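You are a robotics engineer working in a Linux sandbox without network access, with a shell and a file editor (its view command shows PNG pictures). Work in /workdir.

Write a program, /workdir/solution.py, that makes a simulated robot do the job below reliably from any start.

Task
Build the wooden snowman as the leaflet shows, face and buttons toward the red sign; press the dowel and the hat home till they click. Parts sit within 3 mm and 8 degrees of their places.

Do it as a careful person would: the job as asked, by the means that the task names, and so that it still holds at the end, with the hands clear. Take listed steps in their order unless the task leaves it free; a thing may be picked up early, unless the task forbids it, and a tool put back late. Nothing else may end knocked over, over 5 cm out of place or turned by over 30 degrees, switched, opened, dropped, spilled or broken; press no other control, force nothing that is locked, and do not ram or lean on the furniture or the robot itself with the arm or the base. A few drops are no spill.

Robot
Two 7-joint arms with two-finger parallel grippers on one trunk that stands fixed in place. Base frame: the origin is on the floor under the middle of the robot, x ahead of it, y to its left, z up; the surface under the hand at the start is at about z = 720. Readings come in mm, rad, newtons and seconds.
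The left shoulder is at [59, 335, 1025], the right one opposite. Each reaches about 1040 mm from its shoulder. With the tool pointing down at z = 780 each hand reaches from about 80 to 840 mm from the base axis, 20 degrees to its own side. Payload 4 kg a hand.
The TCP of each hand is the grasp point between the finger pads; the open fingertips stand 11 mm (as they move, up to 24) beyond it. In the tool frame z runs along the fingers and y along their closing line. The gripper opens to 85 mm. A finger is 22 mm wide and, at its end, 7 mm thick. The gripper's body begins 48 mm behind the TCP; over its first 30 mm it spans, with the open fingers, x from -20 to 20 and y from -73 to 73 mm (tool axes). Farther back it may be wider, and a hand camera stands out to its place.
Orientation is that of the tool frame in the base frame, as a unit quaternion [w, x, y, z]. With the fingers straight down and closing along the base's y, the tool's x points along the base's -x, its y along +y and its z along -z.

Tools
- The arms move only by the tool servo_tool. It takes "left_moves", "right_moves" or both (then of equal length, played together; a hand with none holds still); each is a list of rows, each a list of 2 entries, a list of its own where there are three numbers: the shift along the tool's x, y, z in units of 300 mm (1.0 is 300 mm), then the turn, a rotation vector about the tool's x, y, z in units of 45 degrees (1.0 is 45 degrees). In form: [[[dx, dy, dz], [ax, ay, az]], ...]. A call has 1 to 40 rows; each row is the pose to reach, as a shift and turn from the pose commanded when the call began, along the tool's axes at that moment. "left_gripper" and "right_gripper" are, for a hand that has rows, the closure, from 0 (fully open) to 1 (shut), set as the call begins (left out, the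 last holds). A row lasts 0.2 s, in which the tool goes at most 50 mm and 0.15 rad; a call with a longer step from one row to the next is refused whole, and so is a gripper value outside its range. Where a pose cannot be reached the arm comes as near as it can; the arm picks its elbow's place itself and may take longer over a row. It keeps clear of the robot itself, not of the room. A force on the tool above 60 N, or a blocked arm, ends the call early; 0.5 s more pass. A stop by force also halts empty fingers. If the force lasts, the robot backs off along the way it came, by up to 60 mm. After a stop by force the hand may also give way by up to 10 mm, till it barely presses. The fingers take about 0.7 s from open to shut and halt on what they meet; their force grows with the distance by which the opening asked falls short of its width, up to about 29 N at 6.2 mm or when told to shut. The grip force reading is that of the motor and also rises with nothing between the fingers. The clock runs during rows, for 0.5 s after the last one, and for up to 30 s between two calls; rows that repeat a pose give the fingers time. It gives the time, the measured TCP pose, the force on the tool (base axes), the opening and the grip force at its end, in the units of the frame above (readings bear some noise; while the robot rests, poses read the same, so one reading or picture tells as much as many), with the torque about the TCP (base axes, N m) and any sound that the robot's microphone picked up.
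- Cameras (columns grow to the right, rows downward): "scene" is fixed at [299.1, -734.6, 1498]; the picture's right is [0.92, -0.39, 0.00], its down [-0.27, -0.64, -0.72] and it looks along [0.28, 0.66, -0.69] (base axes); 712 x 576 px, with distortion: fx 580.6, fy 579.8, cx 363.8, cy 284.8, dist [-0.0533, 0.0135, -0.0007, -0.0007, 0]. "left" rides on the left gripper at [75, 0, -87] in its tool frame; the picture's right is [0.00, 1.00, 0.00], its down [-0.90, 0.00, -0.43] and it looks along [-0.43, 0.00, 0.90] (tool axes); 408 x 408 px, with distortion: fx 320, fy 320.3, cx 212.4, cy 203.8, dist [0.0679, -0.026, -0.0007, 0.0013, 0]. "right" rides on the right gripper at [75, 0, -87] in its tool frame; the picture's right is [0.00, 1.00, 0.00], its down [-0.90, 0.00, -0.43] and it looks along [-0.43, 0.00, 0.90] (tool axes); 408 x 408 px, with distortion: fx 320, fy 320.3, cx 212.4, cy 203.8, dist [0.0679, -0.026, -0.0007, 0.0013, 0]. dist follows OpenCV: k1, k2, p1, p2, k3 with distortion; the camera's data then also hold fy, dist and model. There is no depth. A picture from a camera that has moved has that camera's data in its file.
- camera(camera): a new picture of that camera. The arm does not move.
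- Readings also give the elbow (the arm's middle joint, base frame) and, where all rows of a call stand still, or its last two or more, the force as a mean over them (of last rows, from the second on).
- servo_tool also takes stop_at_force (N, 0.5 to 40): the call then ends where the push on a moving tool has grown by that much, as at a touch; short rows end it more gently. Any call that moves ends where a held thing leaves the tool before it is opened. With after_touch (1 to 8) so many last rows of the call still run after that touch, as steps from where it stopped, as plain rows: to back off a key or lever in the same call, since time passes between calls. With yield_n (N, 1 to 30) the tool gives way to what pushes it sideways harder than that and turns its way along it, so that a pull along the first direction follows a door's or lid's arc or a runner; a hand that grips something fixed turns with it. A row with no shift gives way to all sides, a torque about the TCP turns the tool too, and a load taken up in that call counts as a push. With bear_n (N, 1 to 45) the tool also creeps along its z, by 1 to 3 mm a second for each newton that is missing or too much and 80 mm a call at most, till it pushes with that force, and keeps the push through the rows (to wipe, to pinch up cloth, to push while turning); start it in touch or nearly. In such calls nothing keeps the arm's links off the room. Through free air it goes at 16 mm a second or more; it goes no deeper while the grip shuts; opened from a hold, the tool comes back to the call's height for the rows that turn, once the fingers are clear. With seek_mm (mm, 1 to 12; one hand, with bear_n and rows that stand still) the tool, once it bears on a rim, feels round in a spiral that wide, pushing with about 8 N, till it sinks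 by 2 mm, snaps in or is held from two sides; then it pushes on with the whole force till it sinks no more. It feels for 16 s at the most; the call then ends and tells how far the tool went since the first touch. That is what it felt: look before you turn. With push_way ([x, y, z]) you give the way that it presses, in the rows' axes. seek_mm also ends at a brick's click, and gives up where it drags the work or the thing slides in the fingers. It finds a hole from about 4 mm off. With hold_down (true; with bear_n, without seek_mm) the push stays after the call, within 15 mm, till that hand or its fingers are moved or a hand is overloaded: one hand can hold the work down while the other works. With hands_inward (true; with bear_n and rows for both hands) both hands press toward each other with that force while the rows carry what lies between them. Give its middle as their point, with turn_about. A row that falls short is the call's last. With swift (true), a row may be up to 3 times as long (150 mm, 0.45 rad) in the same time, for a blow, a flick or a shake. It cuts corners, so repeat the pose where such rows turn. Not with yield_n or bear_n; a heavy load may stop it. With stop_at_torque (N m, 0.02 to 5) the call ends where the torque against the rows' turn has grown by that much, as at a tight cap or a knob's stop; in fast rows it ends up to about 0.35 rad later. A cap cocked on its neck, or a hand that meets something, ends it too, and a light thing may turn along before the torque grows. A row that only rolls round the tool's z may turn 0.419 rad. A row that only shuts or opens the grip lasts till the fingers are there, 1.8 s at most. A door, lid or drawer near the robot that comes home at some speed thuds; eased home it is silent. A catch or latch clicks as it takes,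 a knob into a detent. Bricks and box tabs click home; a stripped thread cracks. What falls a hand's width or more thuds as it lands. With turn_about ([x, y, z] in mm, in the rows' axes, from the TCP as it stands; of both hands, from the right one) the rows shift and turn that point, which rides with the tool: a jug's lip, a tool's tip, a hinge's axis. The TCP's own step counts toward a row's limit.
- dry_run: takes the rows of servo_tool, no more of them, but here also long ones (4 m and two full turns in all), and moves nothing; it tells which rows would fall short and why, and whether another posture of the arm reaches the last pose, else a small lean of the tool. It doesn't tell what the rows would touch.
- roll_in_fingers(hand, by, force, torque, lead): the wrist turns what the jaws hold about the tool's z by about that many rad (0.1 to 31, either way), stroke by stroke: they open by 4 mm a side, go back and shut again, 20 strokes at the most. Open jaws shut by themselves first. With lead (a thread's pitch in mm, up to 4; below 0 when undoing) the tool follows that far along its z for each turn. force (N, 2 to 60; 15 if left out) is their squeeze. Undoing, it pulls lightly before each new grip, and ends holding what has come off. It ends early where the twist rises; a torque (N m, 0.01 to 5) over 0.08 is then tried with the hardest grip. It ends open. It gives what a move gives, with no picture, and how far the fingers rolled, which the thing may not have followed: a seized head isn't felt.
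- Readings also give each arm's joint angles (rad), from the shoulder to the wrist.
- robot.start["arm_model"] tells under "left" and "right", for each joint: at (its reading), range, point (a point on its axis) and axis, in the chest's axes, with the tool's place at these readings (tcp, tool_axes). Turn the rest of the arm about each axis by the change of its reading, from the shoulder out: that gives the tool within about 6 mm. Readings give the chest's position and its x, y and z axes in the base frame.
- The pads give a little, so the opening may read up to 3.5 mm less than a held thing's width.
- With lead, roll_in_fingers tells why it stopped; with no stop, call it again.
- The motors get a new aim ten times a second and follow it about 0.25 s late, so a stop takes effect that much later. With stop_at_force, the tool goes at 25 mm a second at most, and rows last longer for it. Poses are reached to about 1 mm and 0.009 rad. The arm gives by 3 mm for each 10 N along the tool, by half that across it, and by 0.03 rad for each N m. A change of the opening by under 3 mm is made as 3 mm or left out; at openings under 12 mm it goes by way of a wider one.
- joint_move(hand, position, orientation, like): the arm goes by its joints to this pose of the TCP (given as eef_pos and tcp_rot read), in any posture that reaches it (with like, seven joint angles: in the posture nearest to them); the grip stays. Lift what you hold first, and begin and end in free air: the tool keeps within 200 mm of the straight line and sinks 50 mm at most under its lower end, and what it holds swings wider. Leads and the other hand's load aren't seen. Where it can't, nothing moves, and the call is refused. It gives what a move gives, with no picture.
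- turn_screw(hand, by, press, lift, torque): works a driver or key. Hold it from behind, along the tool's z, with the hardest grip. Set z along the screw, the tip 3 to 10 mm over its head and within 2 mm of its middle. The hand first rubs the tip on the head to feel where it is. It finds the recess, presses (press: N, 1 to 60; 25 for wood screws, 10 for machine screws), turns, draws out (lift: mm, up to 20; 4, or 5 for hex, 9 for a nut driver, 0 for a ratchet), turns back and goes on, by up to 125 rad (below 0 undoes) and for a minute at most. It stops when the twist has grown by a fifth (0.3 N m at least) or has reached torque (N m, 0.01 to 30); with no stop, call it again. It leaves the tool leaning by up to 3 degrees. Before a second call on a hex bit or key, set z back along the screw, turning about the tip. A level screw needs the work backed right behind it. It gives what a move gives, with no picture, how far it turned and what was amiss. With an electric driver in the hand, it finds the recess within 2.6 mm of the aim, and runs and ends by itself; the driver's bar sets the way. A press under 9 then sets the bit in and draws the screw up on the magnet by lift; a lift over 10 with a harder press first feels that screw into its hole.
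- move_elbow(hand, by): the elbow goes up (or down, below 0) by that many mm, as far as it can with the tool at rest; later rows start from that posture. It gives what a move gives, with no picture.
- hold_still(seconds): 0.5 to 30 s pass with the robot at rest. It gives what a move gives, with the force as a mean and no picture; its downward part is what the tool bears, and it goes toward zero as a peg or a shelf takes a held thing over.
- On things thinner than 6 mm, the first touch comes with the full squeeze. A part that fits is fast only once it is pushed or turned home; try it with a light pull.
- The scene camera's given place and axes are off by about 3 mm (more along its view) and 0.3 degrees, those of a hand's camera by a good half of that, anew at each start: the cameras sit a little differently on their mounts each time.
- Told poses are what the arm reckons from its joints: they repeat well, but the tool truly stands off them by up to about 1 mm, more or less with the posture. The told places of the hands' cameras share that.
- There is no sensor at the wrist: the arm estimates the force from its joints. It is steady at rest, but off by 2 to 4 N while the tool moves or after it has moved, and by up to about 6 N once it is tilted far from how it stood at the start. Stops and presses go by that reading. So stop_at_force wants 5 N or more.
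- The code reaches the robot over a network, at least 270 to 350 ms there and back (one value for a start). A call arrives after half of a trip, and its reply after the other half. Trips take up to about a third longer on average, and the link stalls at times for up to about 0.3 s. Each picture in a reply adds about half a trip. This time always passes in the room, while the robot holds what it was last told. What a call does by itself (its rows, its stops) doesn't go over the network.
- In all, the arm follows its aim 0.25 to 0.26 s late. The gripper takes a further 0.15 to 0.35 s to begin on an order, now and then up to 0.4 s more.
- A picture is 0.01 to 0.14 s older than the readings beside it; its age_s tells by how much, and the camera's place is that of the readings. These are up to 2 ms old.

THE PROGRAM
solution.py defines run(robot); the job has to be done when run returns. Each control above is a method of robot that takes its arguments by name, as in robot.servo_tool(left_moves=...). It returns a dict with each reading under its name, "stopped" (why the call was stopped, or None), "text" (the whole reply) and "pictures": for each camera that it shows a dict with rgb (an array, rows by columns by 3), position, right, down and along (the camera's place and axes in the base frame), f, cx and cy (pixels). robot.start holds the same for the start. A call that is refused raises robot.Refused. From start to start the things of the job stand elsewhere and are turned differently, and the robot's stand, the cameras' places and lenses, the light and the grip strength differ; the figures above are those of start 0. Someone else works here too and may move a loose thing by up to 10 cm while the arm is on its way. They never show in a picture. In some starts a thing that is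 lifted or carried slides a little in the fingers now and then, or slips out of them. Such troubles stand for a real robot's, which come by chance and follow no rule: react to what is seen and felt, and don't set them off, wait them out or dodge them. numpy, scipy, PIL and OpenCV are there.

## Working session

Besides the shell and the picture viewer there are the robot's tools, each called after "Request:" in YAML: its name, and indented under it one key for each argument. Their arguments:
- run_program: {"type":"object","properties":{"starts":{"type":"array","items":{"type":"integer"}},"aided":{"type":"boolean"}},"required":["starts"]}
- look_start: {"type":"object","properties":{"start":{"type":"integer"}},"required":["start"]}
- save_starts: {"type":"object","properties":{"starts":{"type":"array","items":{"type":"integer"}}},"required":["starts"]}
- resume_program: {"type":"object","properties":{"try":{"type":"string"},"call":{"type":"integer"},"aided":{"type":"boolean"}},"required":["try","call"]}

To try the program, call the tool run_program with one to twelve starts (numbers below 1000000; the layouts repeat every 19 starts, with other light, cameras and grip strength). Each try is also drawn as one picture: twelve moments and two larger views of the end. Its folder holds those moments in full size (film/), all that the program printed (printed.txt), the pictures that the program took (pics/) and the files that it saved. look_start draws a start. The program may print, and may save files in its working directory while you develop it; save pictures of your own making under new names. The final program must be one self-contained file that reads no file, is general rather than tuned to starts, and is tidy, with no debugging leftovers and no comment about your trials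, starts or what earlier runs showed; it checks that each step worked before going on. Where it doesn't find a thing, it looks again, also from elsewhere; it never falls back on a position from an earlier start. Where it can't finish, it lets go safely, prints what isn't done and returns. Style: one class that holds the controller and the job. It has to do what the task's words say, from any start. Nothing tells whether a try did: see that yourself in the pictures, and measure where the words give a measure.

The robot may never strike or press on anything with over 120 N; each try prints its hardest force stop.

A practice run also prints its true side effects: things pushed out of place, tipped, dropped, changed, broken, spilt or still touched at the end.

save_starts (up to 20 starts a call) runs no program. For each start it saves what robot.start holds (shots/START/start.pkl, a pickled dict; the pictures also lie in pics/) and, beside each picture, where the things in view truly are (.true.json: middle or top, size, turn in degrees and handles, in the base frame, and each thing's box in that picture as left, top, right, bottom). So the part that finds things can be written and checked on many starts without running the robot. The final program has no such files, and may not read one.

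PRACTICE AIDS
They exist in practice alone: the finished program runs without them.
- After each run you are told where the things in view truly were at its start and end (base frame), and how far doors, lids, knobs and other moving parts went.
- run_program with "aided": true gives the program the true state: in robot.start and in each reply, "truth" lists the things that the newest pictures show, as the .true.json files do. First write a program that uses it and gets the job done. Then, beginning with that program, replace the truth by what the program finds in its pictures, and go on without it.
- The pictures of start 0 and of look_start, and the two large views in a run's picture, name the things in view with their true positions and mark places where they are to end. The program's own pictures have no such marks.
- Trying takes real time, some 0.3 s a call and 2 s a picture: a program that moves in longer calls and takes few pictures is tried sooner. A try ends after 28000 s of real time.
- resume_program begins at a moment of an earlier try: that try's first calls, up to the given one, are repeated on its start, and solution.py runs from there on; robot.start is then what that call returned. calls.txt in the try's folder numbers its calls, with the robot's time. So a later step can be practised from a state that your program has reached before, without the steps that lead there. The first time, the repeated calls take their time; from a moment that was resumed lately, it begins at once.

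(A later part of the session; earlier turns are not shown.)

```bash
cd /workdir && wc -l src/*.py && cat src/a_geometry.py src/b_parts.py
```

```text
  235 src/a_geometry.py
  186 src/b_parts.py
  388 src/c_vision.py
  269 src/e_motion.py
  204 src/f_look.py
  568 src/g_job.py
    4 src/z_run.py
 1854 total
"""Builds the wooden snowman of the leaflet with two arms and their hand cameras.

Lengths are in mm and angles in degrees, joint angles apart. A pose is a 4 x 4 matrix in the base frame.
Every part has its z along its bore or peg and goes home along its -z; its x is the snowman's front.
"""
import contextlib
import itertools
import math
from types import SimpleNamespace as Record

import cv2
import numpy as np
from scipy.spatial.transform import Rotation

HANDS = ('left', 'right')
OTHER = {'left': 'right', 'right': 'left'}
SIDE = {'left': 1, 'right': -1}
X, Y, Z = np.eye(3)


# ---------------------------------------------------------------- poses

def pose(at=(0, 0, 0), axes=np.eye(3)):
    result = np.eye(4)
    result[:3, :3], result[:3, 3] = axes, at
    return result


def turn(vector):
    """The pose of a turn by a rotation vector."""
    return pose(axes=Rotation.from_rotvec(vector, degrees=True).as_matrix())


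def turn_of(frame):
    return Rotation.from_matrix(frame[..., :3, :3]).as_rotvec(degrees=True)


def place(frame):
    return frame[..., :3, 3]


def inverse(frame):
    return pose(-frame[:3, :3].T @ place(frame), frame[:3, :3].T)


def carried(frame, points):
    """Points given in a frame, or in each of several, as seen from outside it."""
    return points @ np.swapaxes(frame[..., :3, :3], -1, -2) + place(frame)[..., None, :]


def moved(frame, by):
    return pose(by) @ frame


def raised(frame, height):
    return moved(frame, Z * max(0, height - place(frame)[2]))


def turned(frame, vector, about=None):
    about = place(frame) if about is None else about
    return pose(about) @ turn(vector) @ pose(-about) @ frame


def norm(vector):
    return np.linalg.norm(vector, axis=-1)


def unit(vector):
    return vector / (norm(vector)[..., None] + 1e-12)


def wrapped(angle):
    return (angle + 180) % 360 - 180


def bearing(vector):
    return math.degrees(math.atan2(vector[1], vector[0]))


def heading(azimuth, elevation=0):
    a, e = math.radians(azimuth), math.radians(elevation)
    return np.array([math.cos(a) * math.cos(e), math.sin(a) * math.cos(e), math.sin(e)])


def swing(start, end):
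    """The rotation vector of the shortest turn from one direction to another."""
    axis = np.cross(start, end)
    return unit(axis) * math.degrees(math.atan2(norm(axis), start @ end))


def along(at, z_axis, x_near=X):
    """The pose at a point with this z axis and its x axis as near as can be to x_near."""
    z_axis = unit(np.asarray(z_axis, float))
    y_axis = np.cross(z_axis, x_near)
    y_axis = unit(y_axis if norm(y_axis) > 1e-6 else np.cross(z_axis, Y))
    return pose(at, np.column_stack([np.cross(y_axis, z_axis), y_axis, z_axis]))


def line(start, end, step, laps=0):
    """Tool poses on a straight way, in steps that one row can make, with so many added rolls about the fingers."""
    lean = swing(start[:3, 2], end[:3, 2])
    roll = turn_of(inverse(turned(start, lean)) @ end)[2] + 360 * laps
    shift = place(end) - place(start)
    count = max(1, math.ceil(norm(shift) / step), math.ceil(math.hypot(norm(lean), roll) / min(8, 1 + step / 3)))
    return [moved(turned(start, lean * k), shift * k) @ turn(Z * roll * k) for k in np.arange(1, count + 1) / count]


def viewpoint(target, distance, axes, rise=8):
    """The tool pose with these axes whose camera has a point so far off, so many degrees over the picture's middle."""
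    ray = turn(Y * rise)[:3, :3] @ CAMERA_WAY
    return pose(target - axes @ (CAMERA_AT + ray * distance), axes)


DOWN = turn(Y * 180)


def tool(at, azimuth=0, tilt=0, roll=0):
    """A tool pose whose fingers lean toward an azimuth; its camera is below at roll 0 and on top at 180."""
    return pose(at) @ turn(Z * azimuth) @ turn(Y * -tilt) @ DOWN @ turn(Z * roll)


# ---------------------------------------------------------------- arm and gripper

FULL_OPENING = 85.0
CAMERA_AT = np.array([75.0, 0, -87])
CAMERA_WAY = unit(np.array([-0.43, 0, 0.903]))
EASY_JOINTS = np.array([-0.3, 0.55, -0.65, 1.45, 0.35, 1.33, 0])


def arm_of(model, chest):
    axes = unit(np.array(model['axis']) @ chest[:3, :3].T)
    cross = np.array([np.cross(np.eye(3), axis) for axis in axes])
    at_tool = chest @ pose(model['tcp'], Rotation.from_matrix(np.array(model['tool_axes']).T).as_matrix())
    return Record(zero=np.array(model['at']), limits=np.array(model['range']), axes=axes, cross=cross,
                  points=carried(chest, np.array(model['point'])), tool=at_tool)


def forward(arm, joints):
    """The tool's pose, and a point on each joint's axis with its direction, for one posture or many."""
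    batch = joints.shape[:-1]
    rotation, offset = np.broadcast_to(np.eye(3), batch + (3, 3)), np.zeros(batch + (3,))
    points, axes = np.empty(batch + (7, 3)), np.empty(batch + (7, 3))
    for i in range(7):
        points[..., i, :] = rotation @ arm.points[i] + offset
        axes[..., i, :] = rotation @ arm.axes[i]
        angle = (joints[..., i] - arm.zero[i])[..., None, None]
        cross = arm.cross[i]
        rotation = rotation @ (np.eye(3) + np.sin(angle) * cross + (1 - np.cos(angle)) * (cross @ cross))
        offset = points[..., i, :] - rotation @ arm.points[i]
    frame = np.zeros(batch + (4, 4))
    frame[..., :3, :3], frame[..., :3, 3], frame[..., 3, 3] = rotation, offset, 1
    return frame @ arm.tool, points, axes


def jacobian(frame, points, axes, length):
    levers = np.cross(axes, place(frame)[..., None, :] - points) / length
    return np.swapaxes(np.concatenate([levers, axes], -1), -1, -2)


def joint_step(arm, joints, goal, pull=0.0):
    """The least change of the joints toward a pose, drawn toward an easy posture by pull; and the miss."""
    frame, points, axes = forward(arm, joints)
    rotation = goal[..., :3, :3] @ np.swapaxes(frame[..., :3, :3], -1, -2)
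    miss = np.concatenate([(place(goal) - place(frame)) / 300, np.radians(turn_of(rotation))], -1)
    jac = jacobian(frame, points, axes, 300)
    flipped = np.swapaxes(jac, -1, -2)
    solver = flipped @ np.linalg.inv(jac @ flipped + 1e-4 * np.eye(6))
    drift = (pull * (EASY_JOINTS - joints) * [1, 1, 1, 1, 0.2, 1, 0])[..., None]
    change = (solver @ (miss[..., None] - jac @ drift) + drift)[..., 0]
    return change * np.minimum(1, 0.3 / (abs(change).max(-1, keepdims=True) + 1e-9)), norm(miss)


def joint_room(arm, joints):
    """How far the nearest joint is from its limit, the straight elbow counting as one."""
    room = np.minimum(joints - arm.limits[:, 0], arm.limits[:, 1] - joints).min(-1)
    return np.minimum(room, joints[..., 3] - 0.3)


def cramp(room):
    """The cost of working with so little room for the joints."""
    return 200 * np.maximum(0.4 - room, 0)


def postures(arm, goals):
    """An easy posture for each of the tool poses, and the room that its joints have (below 0: out of reach)."""
    goals = np.array(goals)
    joints = np.tile(EASY_JOINTS, (len(goals), 1))
    for _ in range(12):
        frame = forward(arm, joints)[0]
        roll = turn_of(np.swapaxes(frame[:, :3, :3], 1, 2) @ goals[:, :3, :3])[:, 2]
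        joints[:, 6] += np.radians(roll) * np.sign(arm.axes[6] @ arm.tool[:3, 2])
        joints += joint_step(arm, joints, goals)[0]
    for pull in [0.25] * 25 + [0] * 5:
        change, miss = joint_step(arm, joints, goals, pull)
        joints += change
    joints = np.radians(wrapped(np.degrees(joints)))
    return joints, np.where(miss < 2e-3, joint_room(arm, joints), -1)


def followed(arm, joints, path):
    """The postures by which the servo follows a path, or None where it cannot."""
    result = []
    for goal in path:
        for _ in range(3):
            change, miss = joint_step(arm, joints, goal)
            joints = joints + change
        if miss > 5e-3 or joint_room(arm, joints) < 0.03:
            return None
        result.append(joints)
    return np.array(result)


def fingertip(opening):
    """How far the fingertips stand beyond the TCP."""
    return math.sqrt(57.5 ** 2 - (opening / 2 - 5.7) ** 2) - 32.8


def gripper_balls(opening):
    """Balls (x, y, z, radius) in the tool frame that cover the fingers, the gripper, its camera and the wrist."""
    tip, half = fingertip(opening), opening / 2
    balls = [(0, 0, -69, 20), (0, 0, -110, 42), (0, 0, -150, 46), (-45, 0, -115, 16), (75, 0, -87, 22),
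             (55, 0, -108, 16), (0, 0, -200, 46), (0, 0, -250, 46), (0, 0, -305, 52)]
    for side in (1, -1):
        balls += [(x, side * (half + 3.5), tip - back, 3.5) for x in (-7.5, 0, 7.5) for back in (3.5, 14, 25)]
        balls += [(0, side * (half + 13), tip - 44, 14), (0, side * (half / 2 + 26), -42, 18),
                  (0, side * (50 + half / 10), -62, 20), (0, side * 25, -69, 20), (45, side * 22, -162, 27)]
    return np.array(balls)


def arm_balls(arm, joints, in_tool):
    """The balls that cover the hand, with what it holds, and the forearm in each posture."""
    frame, points, _ = forward(arm, joints)
    share = np.linspace(0.15, 1, 6)[:, None]
    forearm = points[..., 5:6, :] * (1 - share) + points[..., 3:4, :] * share
    return np.concatenate([carried(frame, in_tool[:, :3]), forearm], -2), np.r_[in_tool[:, 3], [52] * len(share)]


# ---------------------------------------------------------------- the kit's parts

RING = np.array([heading(a) for a in np.arange(0, 360, 7.5)])
TABLE, BOARD, LEAFLET_SLANT = 720.0, 726.0, 26.0
ARM_ELEVATION, TAILS = 25.0, -145.0
SIGN_AT = pose((44, 0, 17))


def lathe(*profile):
    """Points of a convex body of revolution with these (z, radius) rings."""
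    return np.concatenate([RING * radius + Z * z for z, radius in profile])


def rod(radius, start, end, chamfer):
    return lathe((start, radius - chamfer), (start + chamfer, radius), (end - chamfer, radius),
                 (end, radius - chamfer))


def box(frame, *half):
    return carried(frame, np.array(list(itertools.product((-1, 1), repeat=3))) * half)


def mark(at, normal, radius):
    """A round dark place on a surface: a hole or a dot of paint."""
    return Record(frame=along(at, normal), radius=radius)


def dot(ball_radius, azimuth, elevation, radius):
    way = heading(azimuth, elevation)
    return mark(way * math.sqrt(ball_radius ** 2 - radius ** 2), way, radius)


def bore(half, radius):
    return [mark(Z * half, Z, radius), mark(-Z * half, -Z, radius)]


def shape(colour, radius, half, solids, marks=(), **traits):
    """A part's model. girth bounds it about its axis from wide_from on; raised is its middle's height on its rest;
    a soft part is held at a width, a round one may sit at any turn about its axis, a reversible one either way up."""
    usual = dict(girth=radius, wide_from=-half, width=2 * radius, raised=None, soft=False, round=False,
                 reversible=False, shown=(-math.inf, math.inf))
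    return Record(colour=colour, radius=radius, half=half, solids=solids, marks=marks, **{**usual, **traits})


def ball(radius, half, dots):
    rings = [(z, math.sqrt(radius ** 2 - z ** 2)) for z in half * np.sin(np.linspace(-1, 1, 17)) / math.sin(1)]
    return shape('white', radius, half, [lathe(*rings)], bore(half, 5.65) + [dot(radius, *spot) for spot in dots],
                 round=not dots, reversible=not dots)


def twig():
    branches = [carried(along(Z * 19, (0, side * 10.5, 8)), rod(1.9, 0, 13.2, 0.4)) for side in (1, -1)]
    return shape('brown', 3.25, 32, [rod(3.25, -32.3, 31.3, 0.8)] + branches, girth=11, wide_from=17, raised=16)


def scarf():
    ring = lathe(*[(4 * math.sin(a), 20 * math.cos(a)) for a in np.linspace(-1.3, 1.3, 11)])
    tails = [box(turn(Z * (TAILS + a)) @ pose(X * 22), 8, 3.5, 2) for a in (13, -13)]
    return shape('red', 20, 4, [ring] + tails, bore(4, 5.5), soft=True, width=36.5)


def cut(part, low, high):
    """The stretch of a part that shows between two places on its axis."""
    solids = [np.clip(solid, (-math.inf, -math.inf, low), (math.inf, math.inf, high)) for solid in part.solids]
    return Record(**{**vars(part), 'solids': solids, 'shown': (low + 0.1, high - 0.1)})


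def squashed(part, way, width):
    """A soft part as it looks when it is squeezed to a width along a direction of its own."""
    squeeze = pose(axes=np.eye(3) + (width / (2 * part.radius) - 1) * np.outer(way, way))
    return Record(**{**vars(part), 'solids': [carried(squeeze, solid) for solid in part.solids],
                     'marks': [Record(frame=squeeze @ spot.frame, radius=spot.radius) for spot in part.marks]})


PARTS = {
    'stand': shape('wood', 52, 10, [lathe((10, 50.5))], [mark(Z * 10, Z, 5.2)]),
    'sign': shape('red', 7, 7, [box(pose(), 1.5, 24, 7)], girth=24),
    'dowel': shape('wood', 4.85, 78, [rod(4.85, -78, 78, 1)], round=True, reversible=True),
    'large ball': ball(28, 23, []),
    'buttoned ball': ball(23, 19, [(90, ARM_ELEVATION, 3.7), (-90, ARM_ELEVATION, 3.7),
                                   (0, 24, 2.5), (0, 0, 2.5), (0, -24, 2.5)]),
    'scarf': scarf(),
    'head': ball(19, 16, [(0, 0, 3.5), (24, 25, 2.0), (-24, 25, 2.0), (37, -20, 1.3), (-37, -20, 1.3),
                          (19, -32, 1.3), (-19, -32, 1.3), (0, -35, 1.3)]),
    'brim': shape('dark', 23, 2.5, [rod(23, -2.5, 2.5, 0.5)], bore(2.5, 6), raised=11.5, round=True, reversible=True),
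    'crown': shape('dark', 14.8, 13, [rod(14.5, -13, 13, 1), rod(14.8, -13, -6, 0.2)], round=True),
    'nose': shape('orange', 5.5, 20, [lathe((-8.3, 5.5), (4.5, 5.5), (20.5, 1.5)), rod(3.2, -19.4, -7, 0.8)], raised=16),
    'left twig': twig(),
    'right twig': twig(),
}
STANDING_DOWEL, DOWEL_TOP = cut(PARTS['dowel'], -48, 80), cut(PARTS['dowel'], 58, 80)

# The leaflet's steps: the height of each stacked part over the stand's middle, and for each plugged part its host,
# the direction of its socket and how far its middle lies from the host's.
STACKED = {'dowel': 74, 'large ball': 33, 'buttoned ball': 75, 'scarf': 98, 'head': 118, 'brim': 136.5, 'crown': 152}
PLUGGED = {'nose': ('head', heading(0), 27), 'left twig': ('buttoned ball', heading(-90, ARM_ELEVATION), 40),
           'right twig': ('buttoned ball', heading(90, ARM_ELEVATION), 40)}
STEPS = [*STACKED, *PLUGGED]
HOSTS = {**dict.fromkeys(STACKED, 'dowel'), 'dowel': 'stand', **{name: entry[0] for name, entry in PLUGGED.items()}}
PRESSED, FACING, TWIGS = ('dowel', 'crown'), ('buttoned ball', 'scarf', 'head'), ('left twig', 'right twig')
SOCKET_DEPTH = 13.0

# What the kit's parts rest on at first, as upright cylinders on the board: radius and height.
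RESTS = {'dowel': (12.5, 30), 'brim': (18, 9), 'nose': (19, 16), 'left twig': (27, 16), 'right twig': (27, 16)}


def distance_from(part, frame, points):
    """How far points lie outside the cylinders, or the ball, that hold a part."""
    local = (points - place(frame)) @ frame[:3, :3]
    out, up = norm(local[..., :2]), local[..., 2]
    gap = np.minimum(*(np.hypot(np.maximum(out - radius, 0), up - np.clip(up, low, part.half))
                       for radius, low in ((part.radius, -part.half), (part.girth, part.wide_from))))
    return np.maximum(gap, norm(local) - part.radius) if part.colour == 'white' else gap


def balls_of(part, frame):
    """Balls (x, y, z, radius) that cover a part."""
    size = min(part.girth, part.half)
    centres = RING[::6] * (part.girth - size) if part.girth > part.half else \
        np.outer(np.linspace(-1, 1, 9) * (part.half - size), Z)
    return np.column_stack([carried(frame, centres), np.full(len(centres), size)])


def solids_of(part, frame):
    return [carried(frame, solid) for solid in part.solids]


def underside(part, frame):
    """The height of a part's lowest point."""
    return min(solid[:, 2].min() for solid in solids_of(part, frame))


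def restings(name):
    """The ways in which a part may rest over the origin, the usual one first: (model, poses)."""
    part = PARTS[name]
    standing = [pose(Z * (BOARD + part.half))]

    def lying(height, yaws):
        return [along(Z * (BOARD + height), heading(yaw), Z) for yaw in yaws]
    if name in PLUGGED:
        return [(part, lying(height, range(0, 360, 10))) for height in (part.raised, part.radius)]
    return {'dowel': [(STANDING_DOWEL, standing), (part, lying(part.radius, range(0, 180, 4)))],
            'scarf': [(part, [standing[0] @ turn(Z * yaw) for yaw in range(0, 360, 15)])],
            'brim': [(part, [pose(Z * (BOARD + PARTS['brim'].raised))]), (part, standing)],
            'crown': [(part, standing), (part, lying(part.radius, range(0, 180, 15)))]}.get(name, [(part, standing)])


def righted(name, frame):
    """Of the poses in which a part looks the same, the one whose z, or for a plugged part whose x, is most up."""
    if name == 'nose' or name in ('dowel', 'crown') and abs(frame[2, 2]) < 0.5:
        return along(place(frame), frame[:3, 2], Z)
    if name in PLUGGED:
        return frame if frame[2, 0] > 0 else frame @ turn(Z * 180)
    if frame[2, 2] < 0 and (PARTS[name].reversible or name == 'scarf'):
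        return frame @ turn(heading(TAILS) * 180)
    return frame


def holds(name, on_rest, mounted):
    """The ways to take a part: (pose of the fingertips' middle in its frame, how far short of it they may stay, cost).

    A plugged part is taken with a corner of the fingertips between the posts of its rest. The nose shoots out of
    a grip on its cone, so it goes into the head only from the board, where the pads can lie flat on its thick end.
    On the dowel the scarf is taken from the side, together with the head if that is on."""
    def by_corner(at, below, tilt, roll, azimuth=0):
        return along((-below, 0, at), X, -Z) @ tool((0, 0, 0), azimuth, tilt, roll) @ pose(X * (11 if roll else -11))
    if name == 'nose':
        flat = [] if on_rest else [(by_corner(19.5, 4.5, tilt, 0), 1.5, 5 - tilt) for tilt in (0, 5)]
        return flat + [(by_corner(-6, 4.5, 45, roll, azimuth), 1.5, 20) for roll in (0, 180) for azimuth in (0, 180)]
    if name in TWIGS:
        return [(by_corner(6.3 - 3.5 * math.tan(math.radians(tilt)), 3.5, tilt, 180), 2.5, abs(tilt - 62))
                for tilt in (57, 62, 66)] + [(by_corner(4, 3.5, 0, roll), 2.5, 20) for roll in (0, 180)]
    azimuths, aside = range(0, 360, 15), 5 if name in ('scarf', 'brim') else 0
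    ways = [(0, tilt, 10) for tilt in range(0, 181, 15)]
    if name == 'scarf' and mounted:
        ways = [(5, 90, 2)]
    elif name == 'scarf':
        azimuths = [TAILS + a + b for a in (0, 180) for b in range(-30, 31, 10)]
        ways = [(0, tilt, 10) for tilt in (0, 5, 10, 15)]
    elif name == 'dowel':
        ways = [(66, tilt, 10) for tilt in (0, 15, 30)] + [(-20, 60, 16), (-20, 75, 13), (-20, 90, 10)]
    return [(tool(Z * at, azimuth, tilt, roll) @ pose((np.sign(tilt) * (aside if roll else -aside), 0, 12)), spare,
             0.3 * min(tilt, 180 - tilt) + 10 * (roll == 0))
            for azimuth in azimuths for at, tilt, spare in ways for roll in (180, 0)]
```

```bash
cd /workdir && cat src/c_vision.py
```

```text
# ---------------------------------------------------------------- seeing

MOUNT = pose(CAMERA_AT, np.column_stack([Y, np.cross(CAMERA_WAY, Y), CAMERA_WAY]))
BOARD_BLUE = np.array([71.0, 102.0, 141.5])
ALL_WAYS = [Z, -Z] + [heading(k * 137.508, math.degrees(math.asin(k / 450 - 1))) for k in np.arange(900) + 0.5]
FLOOR_PLAN = np.stack(np.broadcast_arrays(np.arange(300, 1000, 3.0), np.arange(-700, 700, 3.0)[:, None], 0), -1)


def project(view, points):
    local = (points - place(view.camera)) @ view.camera[:3, :3]
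    x, y = np.moveaxis(local[..., :2] / np.maximum(local[..., 2:], 1), -1, 0)
    k1, k2, p1, p2, k3 = view.dist
    r = np.minimum(x * x + y * y, 2)
    radial = 1 + r * (k1 + r * (k2 + r * k3))
    bent = np.stack([x * radial + 2 * p1 * x * y + p2 * (r + 2 * x * x),
                     y * radial + p1 * (r + 2 * y * y) + 2 * p2 * x * y], -1)
    return bent * view.focal + view.centre


def rays(view, pixels):
    ideal = (np.asarray(pixels, float).reshape(-1, 1, 2) - view.centre) / view.focal
    flat = cv2.undistortPoints(ideal, np.eye(3), view.dist).reshape(-1, 2)
    return unit(np.column_stack([flat, np.ones(len(flat))]) @ view.camera[:3, :3].T)


def on_level(view, pixels, height):
    """Where the rays through some pixels meet a level plane."""
    ways, eye = rays(view, pixels), place(view.camera)
    return eye + ways * ((height - eye[2]) / np.minimum(ways[:, 2:], -1e-3))


def sample(image, pixels):
    grid = pixels.astype(np.float32).reshape(len(pixels), -1, 2)
    return cv2.remap(image, grid, None, cv2.INTER_LINEAR).reshape(pixels.shape[:-1] + image.shape[2:])


def covered(view, solids, grow):
    """A view in which what these solids hide is marked as unseen."""
    free = view.free.copy()
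    for solid in solids:
        if ((solid - place(view.camera)) @ view.camera[:3, 2]).min() > 5:
            hull = cv2.convexHull(project(view, solid).round().astype(np.int32))
            cv2.fillConvexPoly(free, hull, 0)
            cv2.polylines(free, [hull], True, 0, 2 * grow)
    return Record(**{**vars(view), 'free': free})


def finger_solids(opening):
    tip, half = fingertip(opening), opening / 2
    return [solid for side in (1, -1) for solid in (
        box(pose((0, side * (half + 3.7), tip - 19)), 11.2, 3.9, 19.2),
        box(pose((0, side * (half + 14), tip - 48)), 14, 14, 16))]


def balance(rgb, gains):
    """Gains that give the project board its own blue; the ones so far where too little of it shows.

    Without any so far, the board is taken to be what is bluest."""
    colours = cv2.resize(rgb, (102, 102), interpolation=cv2.INTER_AREA).reshape(-1, 3).astype(float)
    so_far = colours * (1 if gains is None else gains)
    blueness = so_far[:, 2] / (so_far[:, 0] + 8)
    blue = colours[blueness > (0.85 * np.percentile(blueness, 92) if gains is None else 1.45)]
    if len(blue) < 0.08 * len(colours):
        return gains
    return BOARD_BLUE / np.median(blue[blue.sum(1) >= np.median(blue.sum(1))], axis=0)


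def make_view(picture, hand, at_tool, mount, opening, gains):
    view = Record(hand=hand, tool=at_tool, camera=at_tool @ mount, dist=np.array(picture['dist'], float),
                  focal=np.array([picture['f'], picture['fy']]), centre=np.array([picture['cx'], picture['cy']]),
                  image=(picture['rgb'] * gains).astype(np.float32), maps={})
    view.free = np.pad(np.ones(np.array(view.image.shape[:2]) - 6, np.float32), 3)
    return covered(view, [carried(at_tool, solid) for solid in finger_solids(opening)], 4)


def ramp(values, none, full):
    return np.clip((values - none) / (full - none), 0, 1)


def likeness(view, colour):
    """How much each pixel has a colour, from 0 to 1."""
    if not view.maps:
        r, g, b = np.moveaxis(cv2.GaussianBlur(view.image, (0, 0), 0.7), -1, 0)
        light = (r + g + b) / 3
        warm, rosy, sallow = np.array([r - b, r - g, g - b]) / (3 * light + 30)
        plain = ramp(abs(warm + 0.015), 0.09, 0.06)
        view.maps.update({
            'light': light,
            'white': plain * ramp(light, 85, 125),
            'paper': plain * ramp(light, 60, 80),
            'dark': ramp(light, 90, 72) * ramp(abs(warm + 0.02), 0.13, 0.09),
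            'red': ramp(rosy, 0.08, 0.16) * ramp(sallow, 0.085, 0.055),
            'orange': ramp(warm, 0.1, 0.2) * ramp(rosy, 0.08, 0.13) * ramp(sallow, 0.03, 0.07),
            'brown': ramp(rosy, -0.01, 0.04) * ramp(rosy, 0.22, 0.17) * ramp(light, 130, 105),
            'wood': ramp(warm, -0.02, 0.07) * ramp(light, 60, 90) * ramp(rosy, 0.14, 0.1),
            'green': ramp(-rosy, 0.04, 0.1) * ramp(sallow, 0.0, 0.05),
            'blue': ramp(-warm, 0.1, 0.16)})
    return view.maps[colour]


def outline(part, frame, view):
    """Points of a part that lie on its outline or on a mark's rim in a view, with their normals there."""
    points, normals, kinds = [], [], []
    hulls = []
    for solid in part.solids:
        pixels = project(view, carried(frame, solid)).astype(np.float32)
        order = cv2.convexHull(pixels, returnPoints=False)[:, 0]
        hulls.append((solid[np.r_[order, order[0]]], pixels[np.r_[order, order[0]]]))
    for corners, pixels in hulls:
        run = np.r_[0, np.cumsum(norm(np.diff(pixels, axis=0)) + 1e-6)]
        stops = np.arange(0, run[-1], max(2.0, run[-1] / 240))
        edge = np.searchsorted(run, stops, 'right') - 1
        share = ((stops - run[edge]) / np.diff(run)[edge])[:, None]
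        way = pixels[edge + 1] - pixels[edge]
        there = pixels[edge] + way * share
        on_part = corners[edge] * (1 - share) + corners[edge + 1] * share
        keep = (on_part[:, 2] > part.shown[0]) & (on_part[:, 2] < part.shown[1])
        for _, other in hulls:
            if other is not pixels:
                keep &= [cv2.pointPolygonTest(other, (float(u), float(v)), True) < -1.5 for u, v in there]
        points.append(on_part[keep])
        normals.append(unit(way[:, ::-1] * [1, -1])[keep])
        kinds.append(np.zeros(keep.sum()))
    for spot in part.marks:
        where = frame @ spot.frame
        if where[:3, 2] @ unit(place(view.camera) - place(where)) > 0.3:
            rim = carried(spot.frame, RING[::max(1, round(5 / spot.radius))] * spot.radius)
            pixels = project(view, carried(frame, rim))
            way = np.roll(pixels, 1, 0) - np.roll(pixels, -1, 0)
            points.append(rim)
            normals.append(unit(way[:, ::-1] * [1, -1]))
            kinds.append(np.ones(len(rim)))
    return np.concatenate(points), np.concatenate(normals), np.concatenate(kinds) > 0


def edges(part, frame, view, reach):
    """The picture's edges within some pixels of the part's outline."""
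    points, normals, is_mark = outline(part, frame, view)
    pixels = project(view, carried(frame, points))
    seen = sample(view.free, pixels) > 0.99
    points, normals, is_mark, pixels = points[seen], normals[seen], is_mark[seen], pixels[seen]
    if not len(points):
        return Record(view=view, points=points, normals=normals, is_mark=is_mark, pixels=pixels, tried=0)
    steps = np.arange(-reach - 1.5, reach + 1.6, 0.5)
    lines = pixels[:, None] + normals[:, None] * steps[:, None]
    sideways = normals[:, None, ::-1] * [0.8, -0.8]
    colours = sum(sample(view.image, lines + sideways * k) for k in (-1, 0, 1)) / 3
    change = colours[:, 4:] - colours[:, :-4]
    strength = np.where(is_mark[:, None], np.maximum(change.sum(-1), 0) / math.sqrt(3), norm(change))
    offsets = steps[2:-2]
    peaks = (strength[:, 1:-1] >= strength[:, :-2]) & (strength[:, 1:-1] > strength[:, 2:])
    merit = peaks * np.sqrt(strength[:, 1:-1]) * np.exp(-0.5 * (offsets[1:-1] / reach) ** 2)
    own = sample(likeness(view, part.colour), lines)
    merit *= 0.25 + np.where(is_mark[:, None], 0, np.maximum(own[:, :-6] - own[:, 6:], 0))
    best, rows = merit.argmax(1) + 1, np.arange(len(points))
    before, top, after = (strength[rows, best + k] for k in (-1, 0, 1))
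    offset = offsets[best] + 0.25 * (after - before) / np.maximum(2 * top - before - after, 1e-3)
    good = (merit.max(1) > 0) & (top > 9)
    return Record(view=view, points=points[good], normals=normals[good], is_mark=is_mark[good],
                  pixels=(pixels + normals * offset[:, None])[good], tried=len(points))


def misses(found, frame):
    """By how many pixels the edges lie outside the outline of a part at this pose."""
    return ((found.pixels - project(found.view, carried(frame, found.points))) * found.normals).sum(-1)


def nudged(frame, change, axes):
    return moved(turned(frame, axes @ change[3:6]), axes @ change[:3])


def solve(residuals, spread, start, scale):
    """Robust least squares; each unknown is expected at zero within its spread."""
    values = np.array(start, float)
    free = np.flatnonzero(spread)
    for _ in range(3):
        now = residuals(values)
        slopes = np.column_stack([(residuals(values + 0.01 * np.eye(len(values))[i]) - now) / 0.01 for i in free])
        weighted = slopes.T / (1 + (now / scale) ** 2) ** 2
        prior = 1 / spread[free] ** 2
        values[free] -= np.linalg.solve(weighted @ slopes + np.diag(prior), weighted @ now + prior * values[free])
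    return values


def fit(part, frame, views, spread, axes=np.eye(3), reaches=(9, 6, 4, 2.5, 1.5)):
    """The pose near a guess at which a part's outline meets the edges, and the share of the outline that does.

    spread tells how far the guess may be off: three shifts and three turns, along the given axes."""
    spread, change = np.r_[spread, 0.5, 0.6], np.zeros(8)
    for reach in reaches:
        found = [edges(part, nudged(frame, change, axes), view, reach) for view in views]
        if sum(len(f.points) for f in found) < 12:
            return frame, 0.0

        def residuals(values):
            trial = nudged(frame, values, axes)
            return np.concatenate([misses(f, trial) - np.where(f.is_mark, values[7], values[6]) for f in found])
        weight = min(1, 40 * len(views) / sum(len(f.points) for f in found))
        change = solve(residuals, spread * math.sqrt(weight), change, reach * 0.7)
    return nudged(frame, change, axes), (abs(residuals(change)) < 1).sum() / sum(f.tried for f in found)


def window(image, corner, size):
    """A cut of an image that is zero beyond its border."""
    return cv2.warpAffine(image, np.float32([[1, 0, -corner[0]], [0, 1, -corner[1]]]), tuple(int(n) for n in size))


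def match(part, frame, view, reach, level=True):
    """Slides a part's silhouette by up to so many pixels to where its colour lies inside and not around it.

    Gives how well it fits there (None where too little of it shows) and the pose, shifted on its level or
    else across the line of sight."""
    eye = place(view.camera)
    solids = solids_of(part, frame)[:1 if part.colour == 'orange' else None]
    if min(((solid - eye) @ view.camera[:3, 2]).min() for solid in solids) < 30:
        return None, frame
    pixels = [project(view, solid) for solid in solids]
    band = max(3, round(4 * view.focal[0] / norm(place(frame) - eye)))
    corner = np.floor(np.concatenate(pixels).min(0)) - band - 2
    size = (np.concatenate(pixels).max(0) - corner + band + 3).astype(int)
    inside = np.zeros(size[::-1], np.float32)
    for hull in pixels:
        cv2.fillConvexPoly(inside, cv2.convexHull(((hull - corner) * 16).astype(np.int32)), 1, shift=4)
    around = cv2.dilate(inside, cv2.getStructuringElement(cv2.MORPH_ELLIPSE, (2 * band + 1,) * 2)) - inside
    free = window(view.free, corner - reach, size + 2 * reach)
    colour = window(likeness(view, part.colour), corner - reach, size + 2 * reach) * free
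    seen = [cv2.matchTemplate(free, kernel, cv2.TM_CCORR) for kernel in (inside, around)]
    within, without = (cv2.matchTemplate(colour, kernel, cv2.TM_CCORR) / (area + 1)
                       for kernel, area in zip((inside, around), seen))
    shown = np.minimum(seen[0] / inside.sum(), seen[1] / around.sum() * 1.3)
    scores = (within - without) * ramp(shown, 0.1, 0.5)
    row, column = np.unravel_index(scores.argmax(), scores.shape)
    if shown[row, column] < 0.3:
        return None, frame
    pixel = project(view, place(frame)) + [column - reach, row - reach]
    at = on_level(view, pixel, place(frame)[2]) if level else eye + rays(view, pixel) * norm(place(frame) - eye)
    return float(scores[row, column]), pose(at[0], frame[:3, :3])


def patches(part, view, height, count=6):
    """The places on a level where a view shows a patch of a part's colour and breadth."""
    depth = (place(view.camera)[2] - height) / max(0.5, -view.camera[2, 2])
    breadth = max(3.0, 2 * part.radius * view.focal[0] / depth)
    colour = likeness(view, part.colour) * view.free
    stands_out = cv2.GaussianBlur(colour, (0, 0), breadth / 4) - 1.3 * cv2.GaussianBlur(colour, (0, 0), breadth * 0.8)
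    spacing = int(min(max(breadth, part.half * view.focal[0] / depth), 40)) | 1
    rows, columns = np.nonzero((stands_out >= cv2.dilate(stands_out, np.ones((spacing, spacing)))) & (stands_out > 0.04))
    order = np.argsort(-stands_out[rows, columns])[:count]
    return on_level(view, np.column_stack([columns, rows])[order], height) if len(order) else []


def agreement(part, frame, views):
    """How well some views agree that a part lies at this pose."""
    scores = [score for score, _ in (match(part, frame, view, 2) for view in views) if score is not None]
    return (sum(scores) + max(scores)) / (len(scores) + 1) if scores else 0.0


def sightings(part, attitudes, views):
    """Where a part may lie in one of its attitudes: (score, pose), the likeliest first."""
    found = []
    for view in views:
        for at in patches(part, view, np.mean([place(frame)[2] for frame in attitudes])):
            reach = int(0.7 * max(part.half, part.radius) * view.focal[0] / norm(at - place(view.camera)))
            pixel = project(view, at)
            tries = [match(part, pose(on_level(view, pixel, place(frame)[2])[0], frame[:3, :3]), view, reach)
                     for frame in attitudes]
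            score, frame = max(tries, key=lambda entry: entry[0] or 0)
            if (score or 0) > 0.3:
                frame = match(part, frame, view, 6)[1]
                found.append((agreement(part, frame, views), frame))
    kept = []
    for score, frame in sorted(found, key=lambda entry: -entry[0]):
        if all(norm((place(frame) - place(other))[:2]) > 20 for _, other in kept):
            kept.append((score, frame))
    return kept


def mark_scores(part, frames, views):
    """For each pose of a ball, how much of its holes and dots falls on dark places of the pictures."""
    scores = np.zeros(len(frames))
    for view in views:
        eye, light = place(view.camera), likeness(view, 'light')
        scale = view.focal[0] / norm(place(frames[0]) - eye)
        kernel = cv2.getStructuringElement(cv2.MORPH_ELLIPSE, (int(14 * scale) | 1,) * 2)
        dark = cv2.GaussianBlur(1 - light / (cv2.morphologyEx(light, cv2.MORPH_CLOSE, kernel) + 1), (0, 0), 0.4 * scale)
        evidence = (np.minimum(dark, 0.6) - 0.15) * view.free
        for spot in part.marks:
            points = carried(frames @ spot.frame, np.vstack([np.zeros(3), RING[::12] * 0.55 * spot.radius]))
            facing = ((frames[:, :3, :3] @ spot.frame[:3, 2]) * unit(eye - points[:, 0])).sum(-1)
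            scores += sample(evidence, project(view, points)).mean(-1) * ramp(facing, 0.12, 0.45) * min(spot.radius, 3.5)
    return scores


def likeliest_turn(part, frame, views, ways):
    """The pose of a ball, its bore along one of these ways, that its marks tell; and its lead over all others.

    Where they tell nothing, it is the one most like the given pose."""
    axes = np.array([along(place(frame), way) for way in ways])
    bores = mark_scores(Record(marks=part.marks[:2]), axes, views) + 99 * (abs(axes[:, 2, 2]) > 0.9999)
    axes = axes[np.argsort(-bores)[:26]]
    frames = (axes[:, None] @ np.array([turn(Z * yaw) for yaw in range(0, 360, 360 if part.round else 4)])).reshape(-1, 4, 4)
    scores = mark_scores(part, frames, views) + 0.4 * (abs(frames[:, 2, 2]) > 0.999)
    scores -= norm(turn_of(inverse(frame) @ frames)) / 600
    best = frames[scores.argmax()]
    alike = abs(frames[:, :3, 2] @ best[:3, 2]) > 0.9 if part.round else norm(turn_of(inverse(best) @ frames)) < 25
    return best, scores.max() - scores[~alike].max(initial=0 if len(ways) > 2 else -9)


def banded(frame, views):
    """The crown's pose with the green band at its lower end."""
    def green(end):
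        band = carried(frame, RING * PARTS['crown'].radius + Z * end * 10)
        outward = RING @ frame[:3, :3].T
        return sum((sample(likeness(view, 'green') * view.free, project(view, band))
                    * ((outward * unit(place(view.camera) - band)).sum(-1) > 0.2)).sum() for view in views)
    return frame if green(-1) >= green(1) else frame @ turn(X * 180)


def crossing(points, views):
    """The point nearest to the lines of sight through one point for each view."""
    across = [np.eye(3) - np.outer(way, way) for way in (unit(p - place(view.camera)) for p, view in zip(points, views))]
    weights = np.array(across) + 1e-3 * np.eye(3)
    return np.linalg.solve(weights.sum(0), sum(weight @ point for weight, point in zip(weights, points)))


def recognised(part, guesses, views, spread, reach=30):
    """The best fit of a part that sets out from some guesses at its pose: (pose, share of its outline seen)."""
    tries = []
    for guess in guesses:
        found = [(view, *match(part, guess, view, reach)) for view in views]
        found = [(view, score, place(frame)) for view, score, frame in found if score is not None]
        if found:
            seen, scores, points = zip(*found)
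            tries.append((np.mean(scores), pose(crossing(points, seen), guess[:3, :3])))
    starts = [frame for score, frame in sorted(tries, key=lambda entry: -entry[0])[:3] if score > 0.3]
    if len(guesses) == 1:
        starts += guesses
    return max([fit(part, frame, views, spread) for frame in starts], key=lambda entry: entry[1], default=(guesses[0], 0))


def fitted_mount(views, stands):
    """The camera's mount, and the stand's place, at which the stand lies alike in all views."""
    found = [edges(PARTS['stand'], stand, view, 1.5) for view, stand in zip(views, stands)]
    middle = pose((*place(np.mean(stands, 0))[:2], BOARD + PARTS['stand'].half))

    def residuals(values):
        result = []
        for f, stand in zip(found, stands):
            f.view.camera = f.view.tool @ MOUNT @ nudged(pose(), values, np.eye(3))
            gaps = misses(f, pose(place(middle) + values[6:9], stand[:3, :3])) - np.where(f.is_mark, values[10], values[9])
            result.append(gaps * np.where(f.is_mark, 0.25, 0.15))
        return np.concatenate(result)
    values = solve(residuals, np.array([1.6, 1.6, 2.5, 0.17, 0.17, 0.17, 9, 9, 0.2, 0.3, 0.6]), np.zeros(11), 10)
    return MOUNT @ nudged(pose(), values, np.eye(3)), place(middle) + values[6:9]


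def from_above(views, colour, height):
    """Where on the floor plan the views show a colour at this height."""
    pixels = [project(view, FLOOR_PLAN + Z * height) for view in views]
    shown = sum(sample(likeness(view, colour) * view.free, at) for view, at in zip(views, pixels))
    return (shown > 0.5 * sum(sample(view.free, at) for view, at in zip(views, pixels)) + 0.1).astype(np.uint8)


def board_in(views):
    """The corners of the project board, or None if it is unseen."""
    blue = cv2.morphologyEx(from_above(views, 'blue', BOARD), cv2.MORPH_OPEN, np.ones((9, 9)))
    points = FLOOR_PLAN[blue > 0][:, :2].astype(np.float32)
    return cv2.boxPoints(cv2.minAreaRect(points)) if len(points) > 1000 else None


def leaflet_in(views):
    """The pose of the leaflet's sheet: at the middle of its foot, x into it, z up along it. None if unseen."""
    xs, ys = FLOOR_PLAN[0, :, 0], FLOOR_PLAN[:, 0, 1]
    paper = cv2.morphologyEx(from_above(views, 'paper', TABLE) * (xs > 500), cv2.MORPH_OPEN, np.ones((4, 4)))
    count, labels, stats, _ = cv2.connectedComponentsWithStats(cv2.dilate(paper, np.ones((21, 1))))
    if count < 2 or stats[1:, cv2.CC_STAT_HEIGHT].max() < 80:
        return None
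    sheet = (labels == 1 + stats[1:, cv2.CC_STAT_HEIGHT].argmax()) & (paper > 0)
    y, x = ys[sheet.any(1)], xs[sheet.argmax(1)][sheet.any(1)]
    slants = np.radians(np.arange(-20, 20.1, 0.5))
    depths = x - np.tan(slants)[:, None] * y
    votes = (abs(depths[:, :, None] - depths[:, None]) < 4).sum(-1)
    best, anchor = np.unravel_index(votes.argmax(), votes.shape)
    middle = np.mean(np.percentile(y[abs(depths[best] - depths[best, anchor]) < 6], [1, 99]))
    foot = (depths[best, anchor] + math.tan(slants[best]) * middle - 4, middle, TABLE)
    return pose(foot) @ turn(Z * -math.degrees(slants[best])) @ turn(Y * LEAFLET_SLANT)
```

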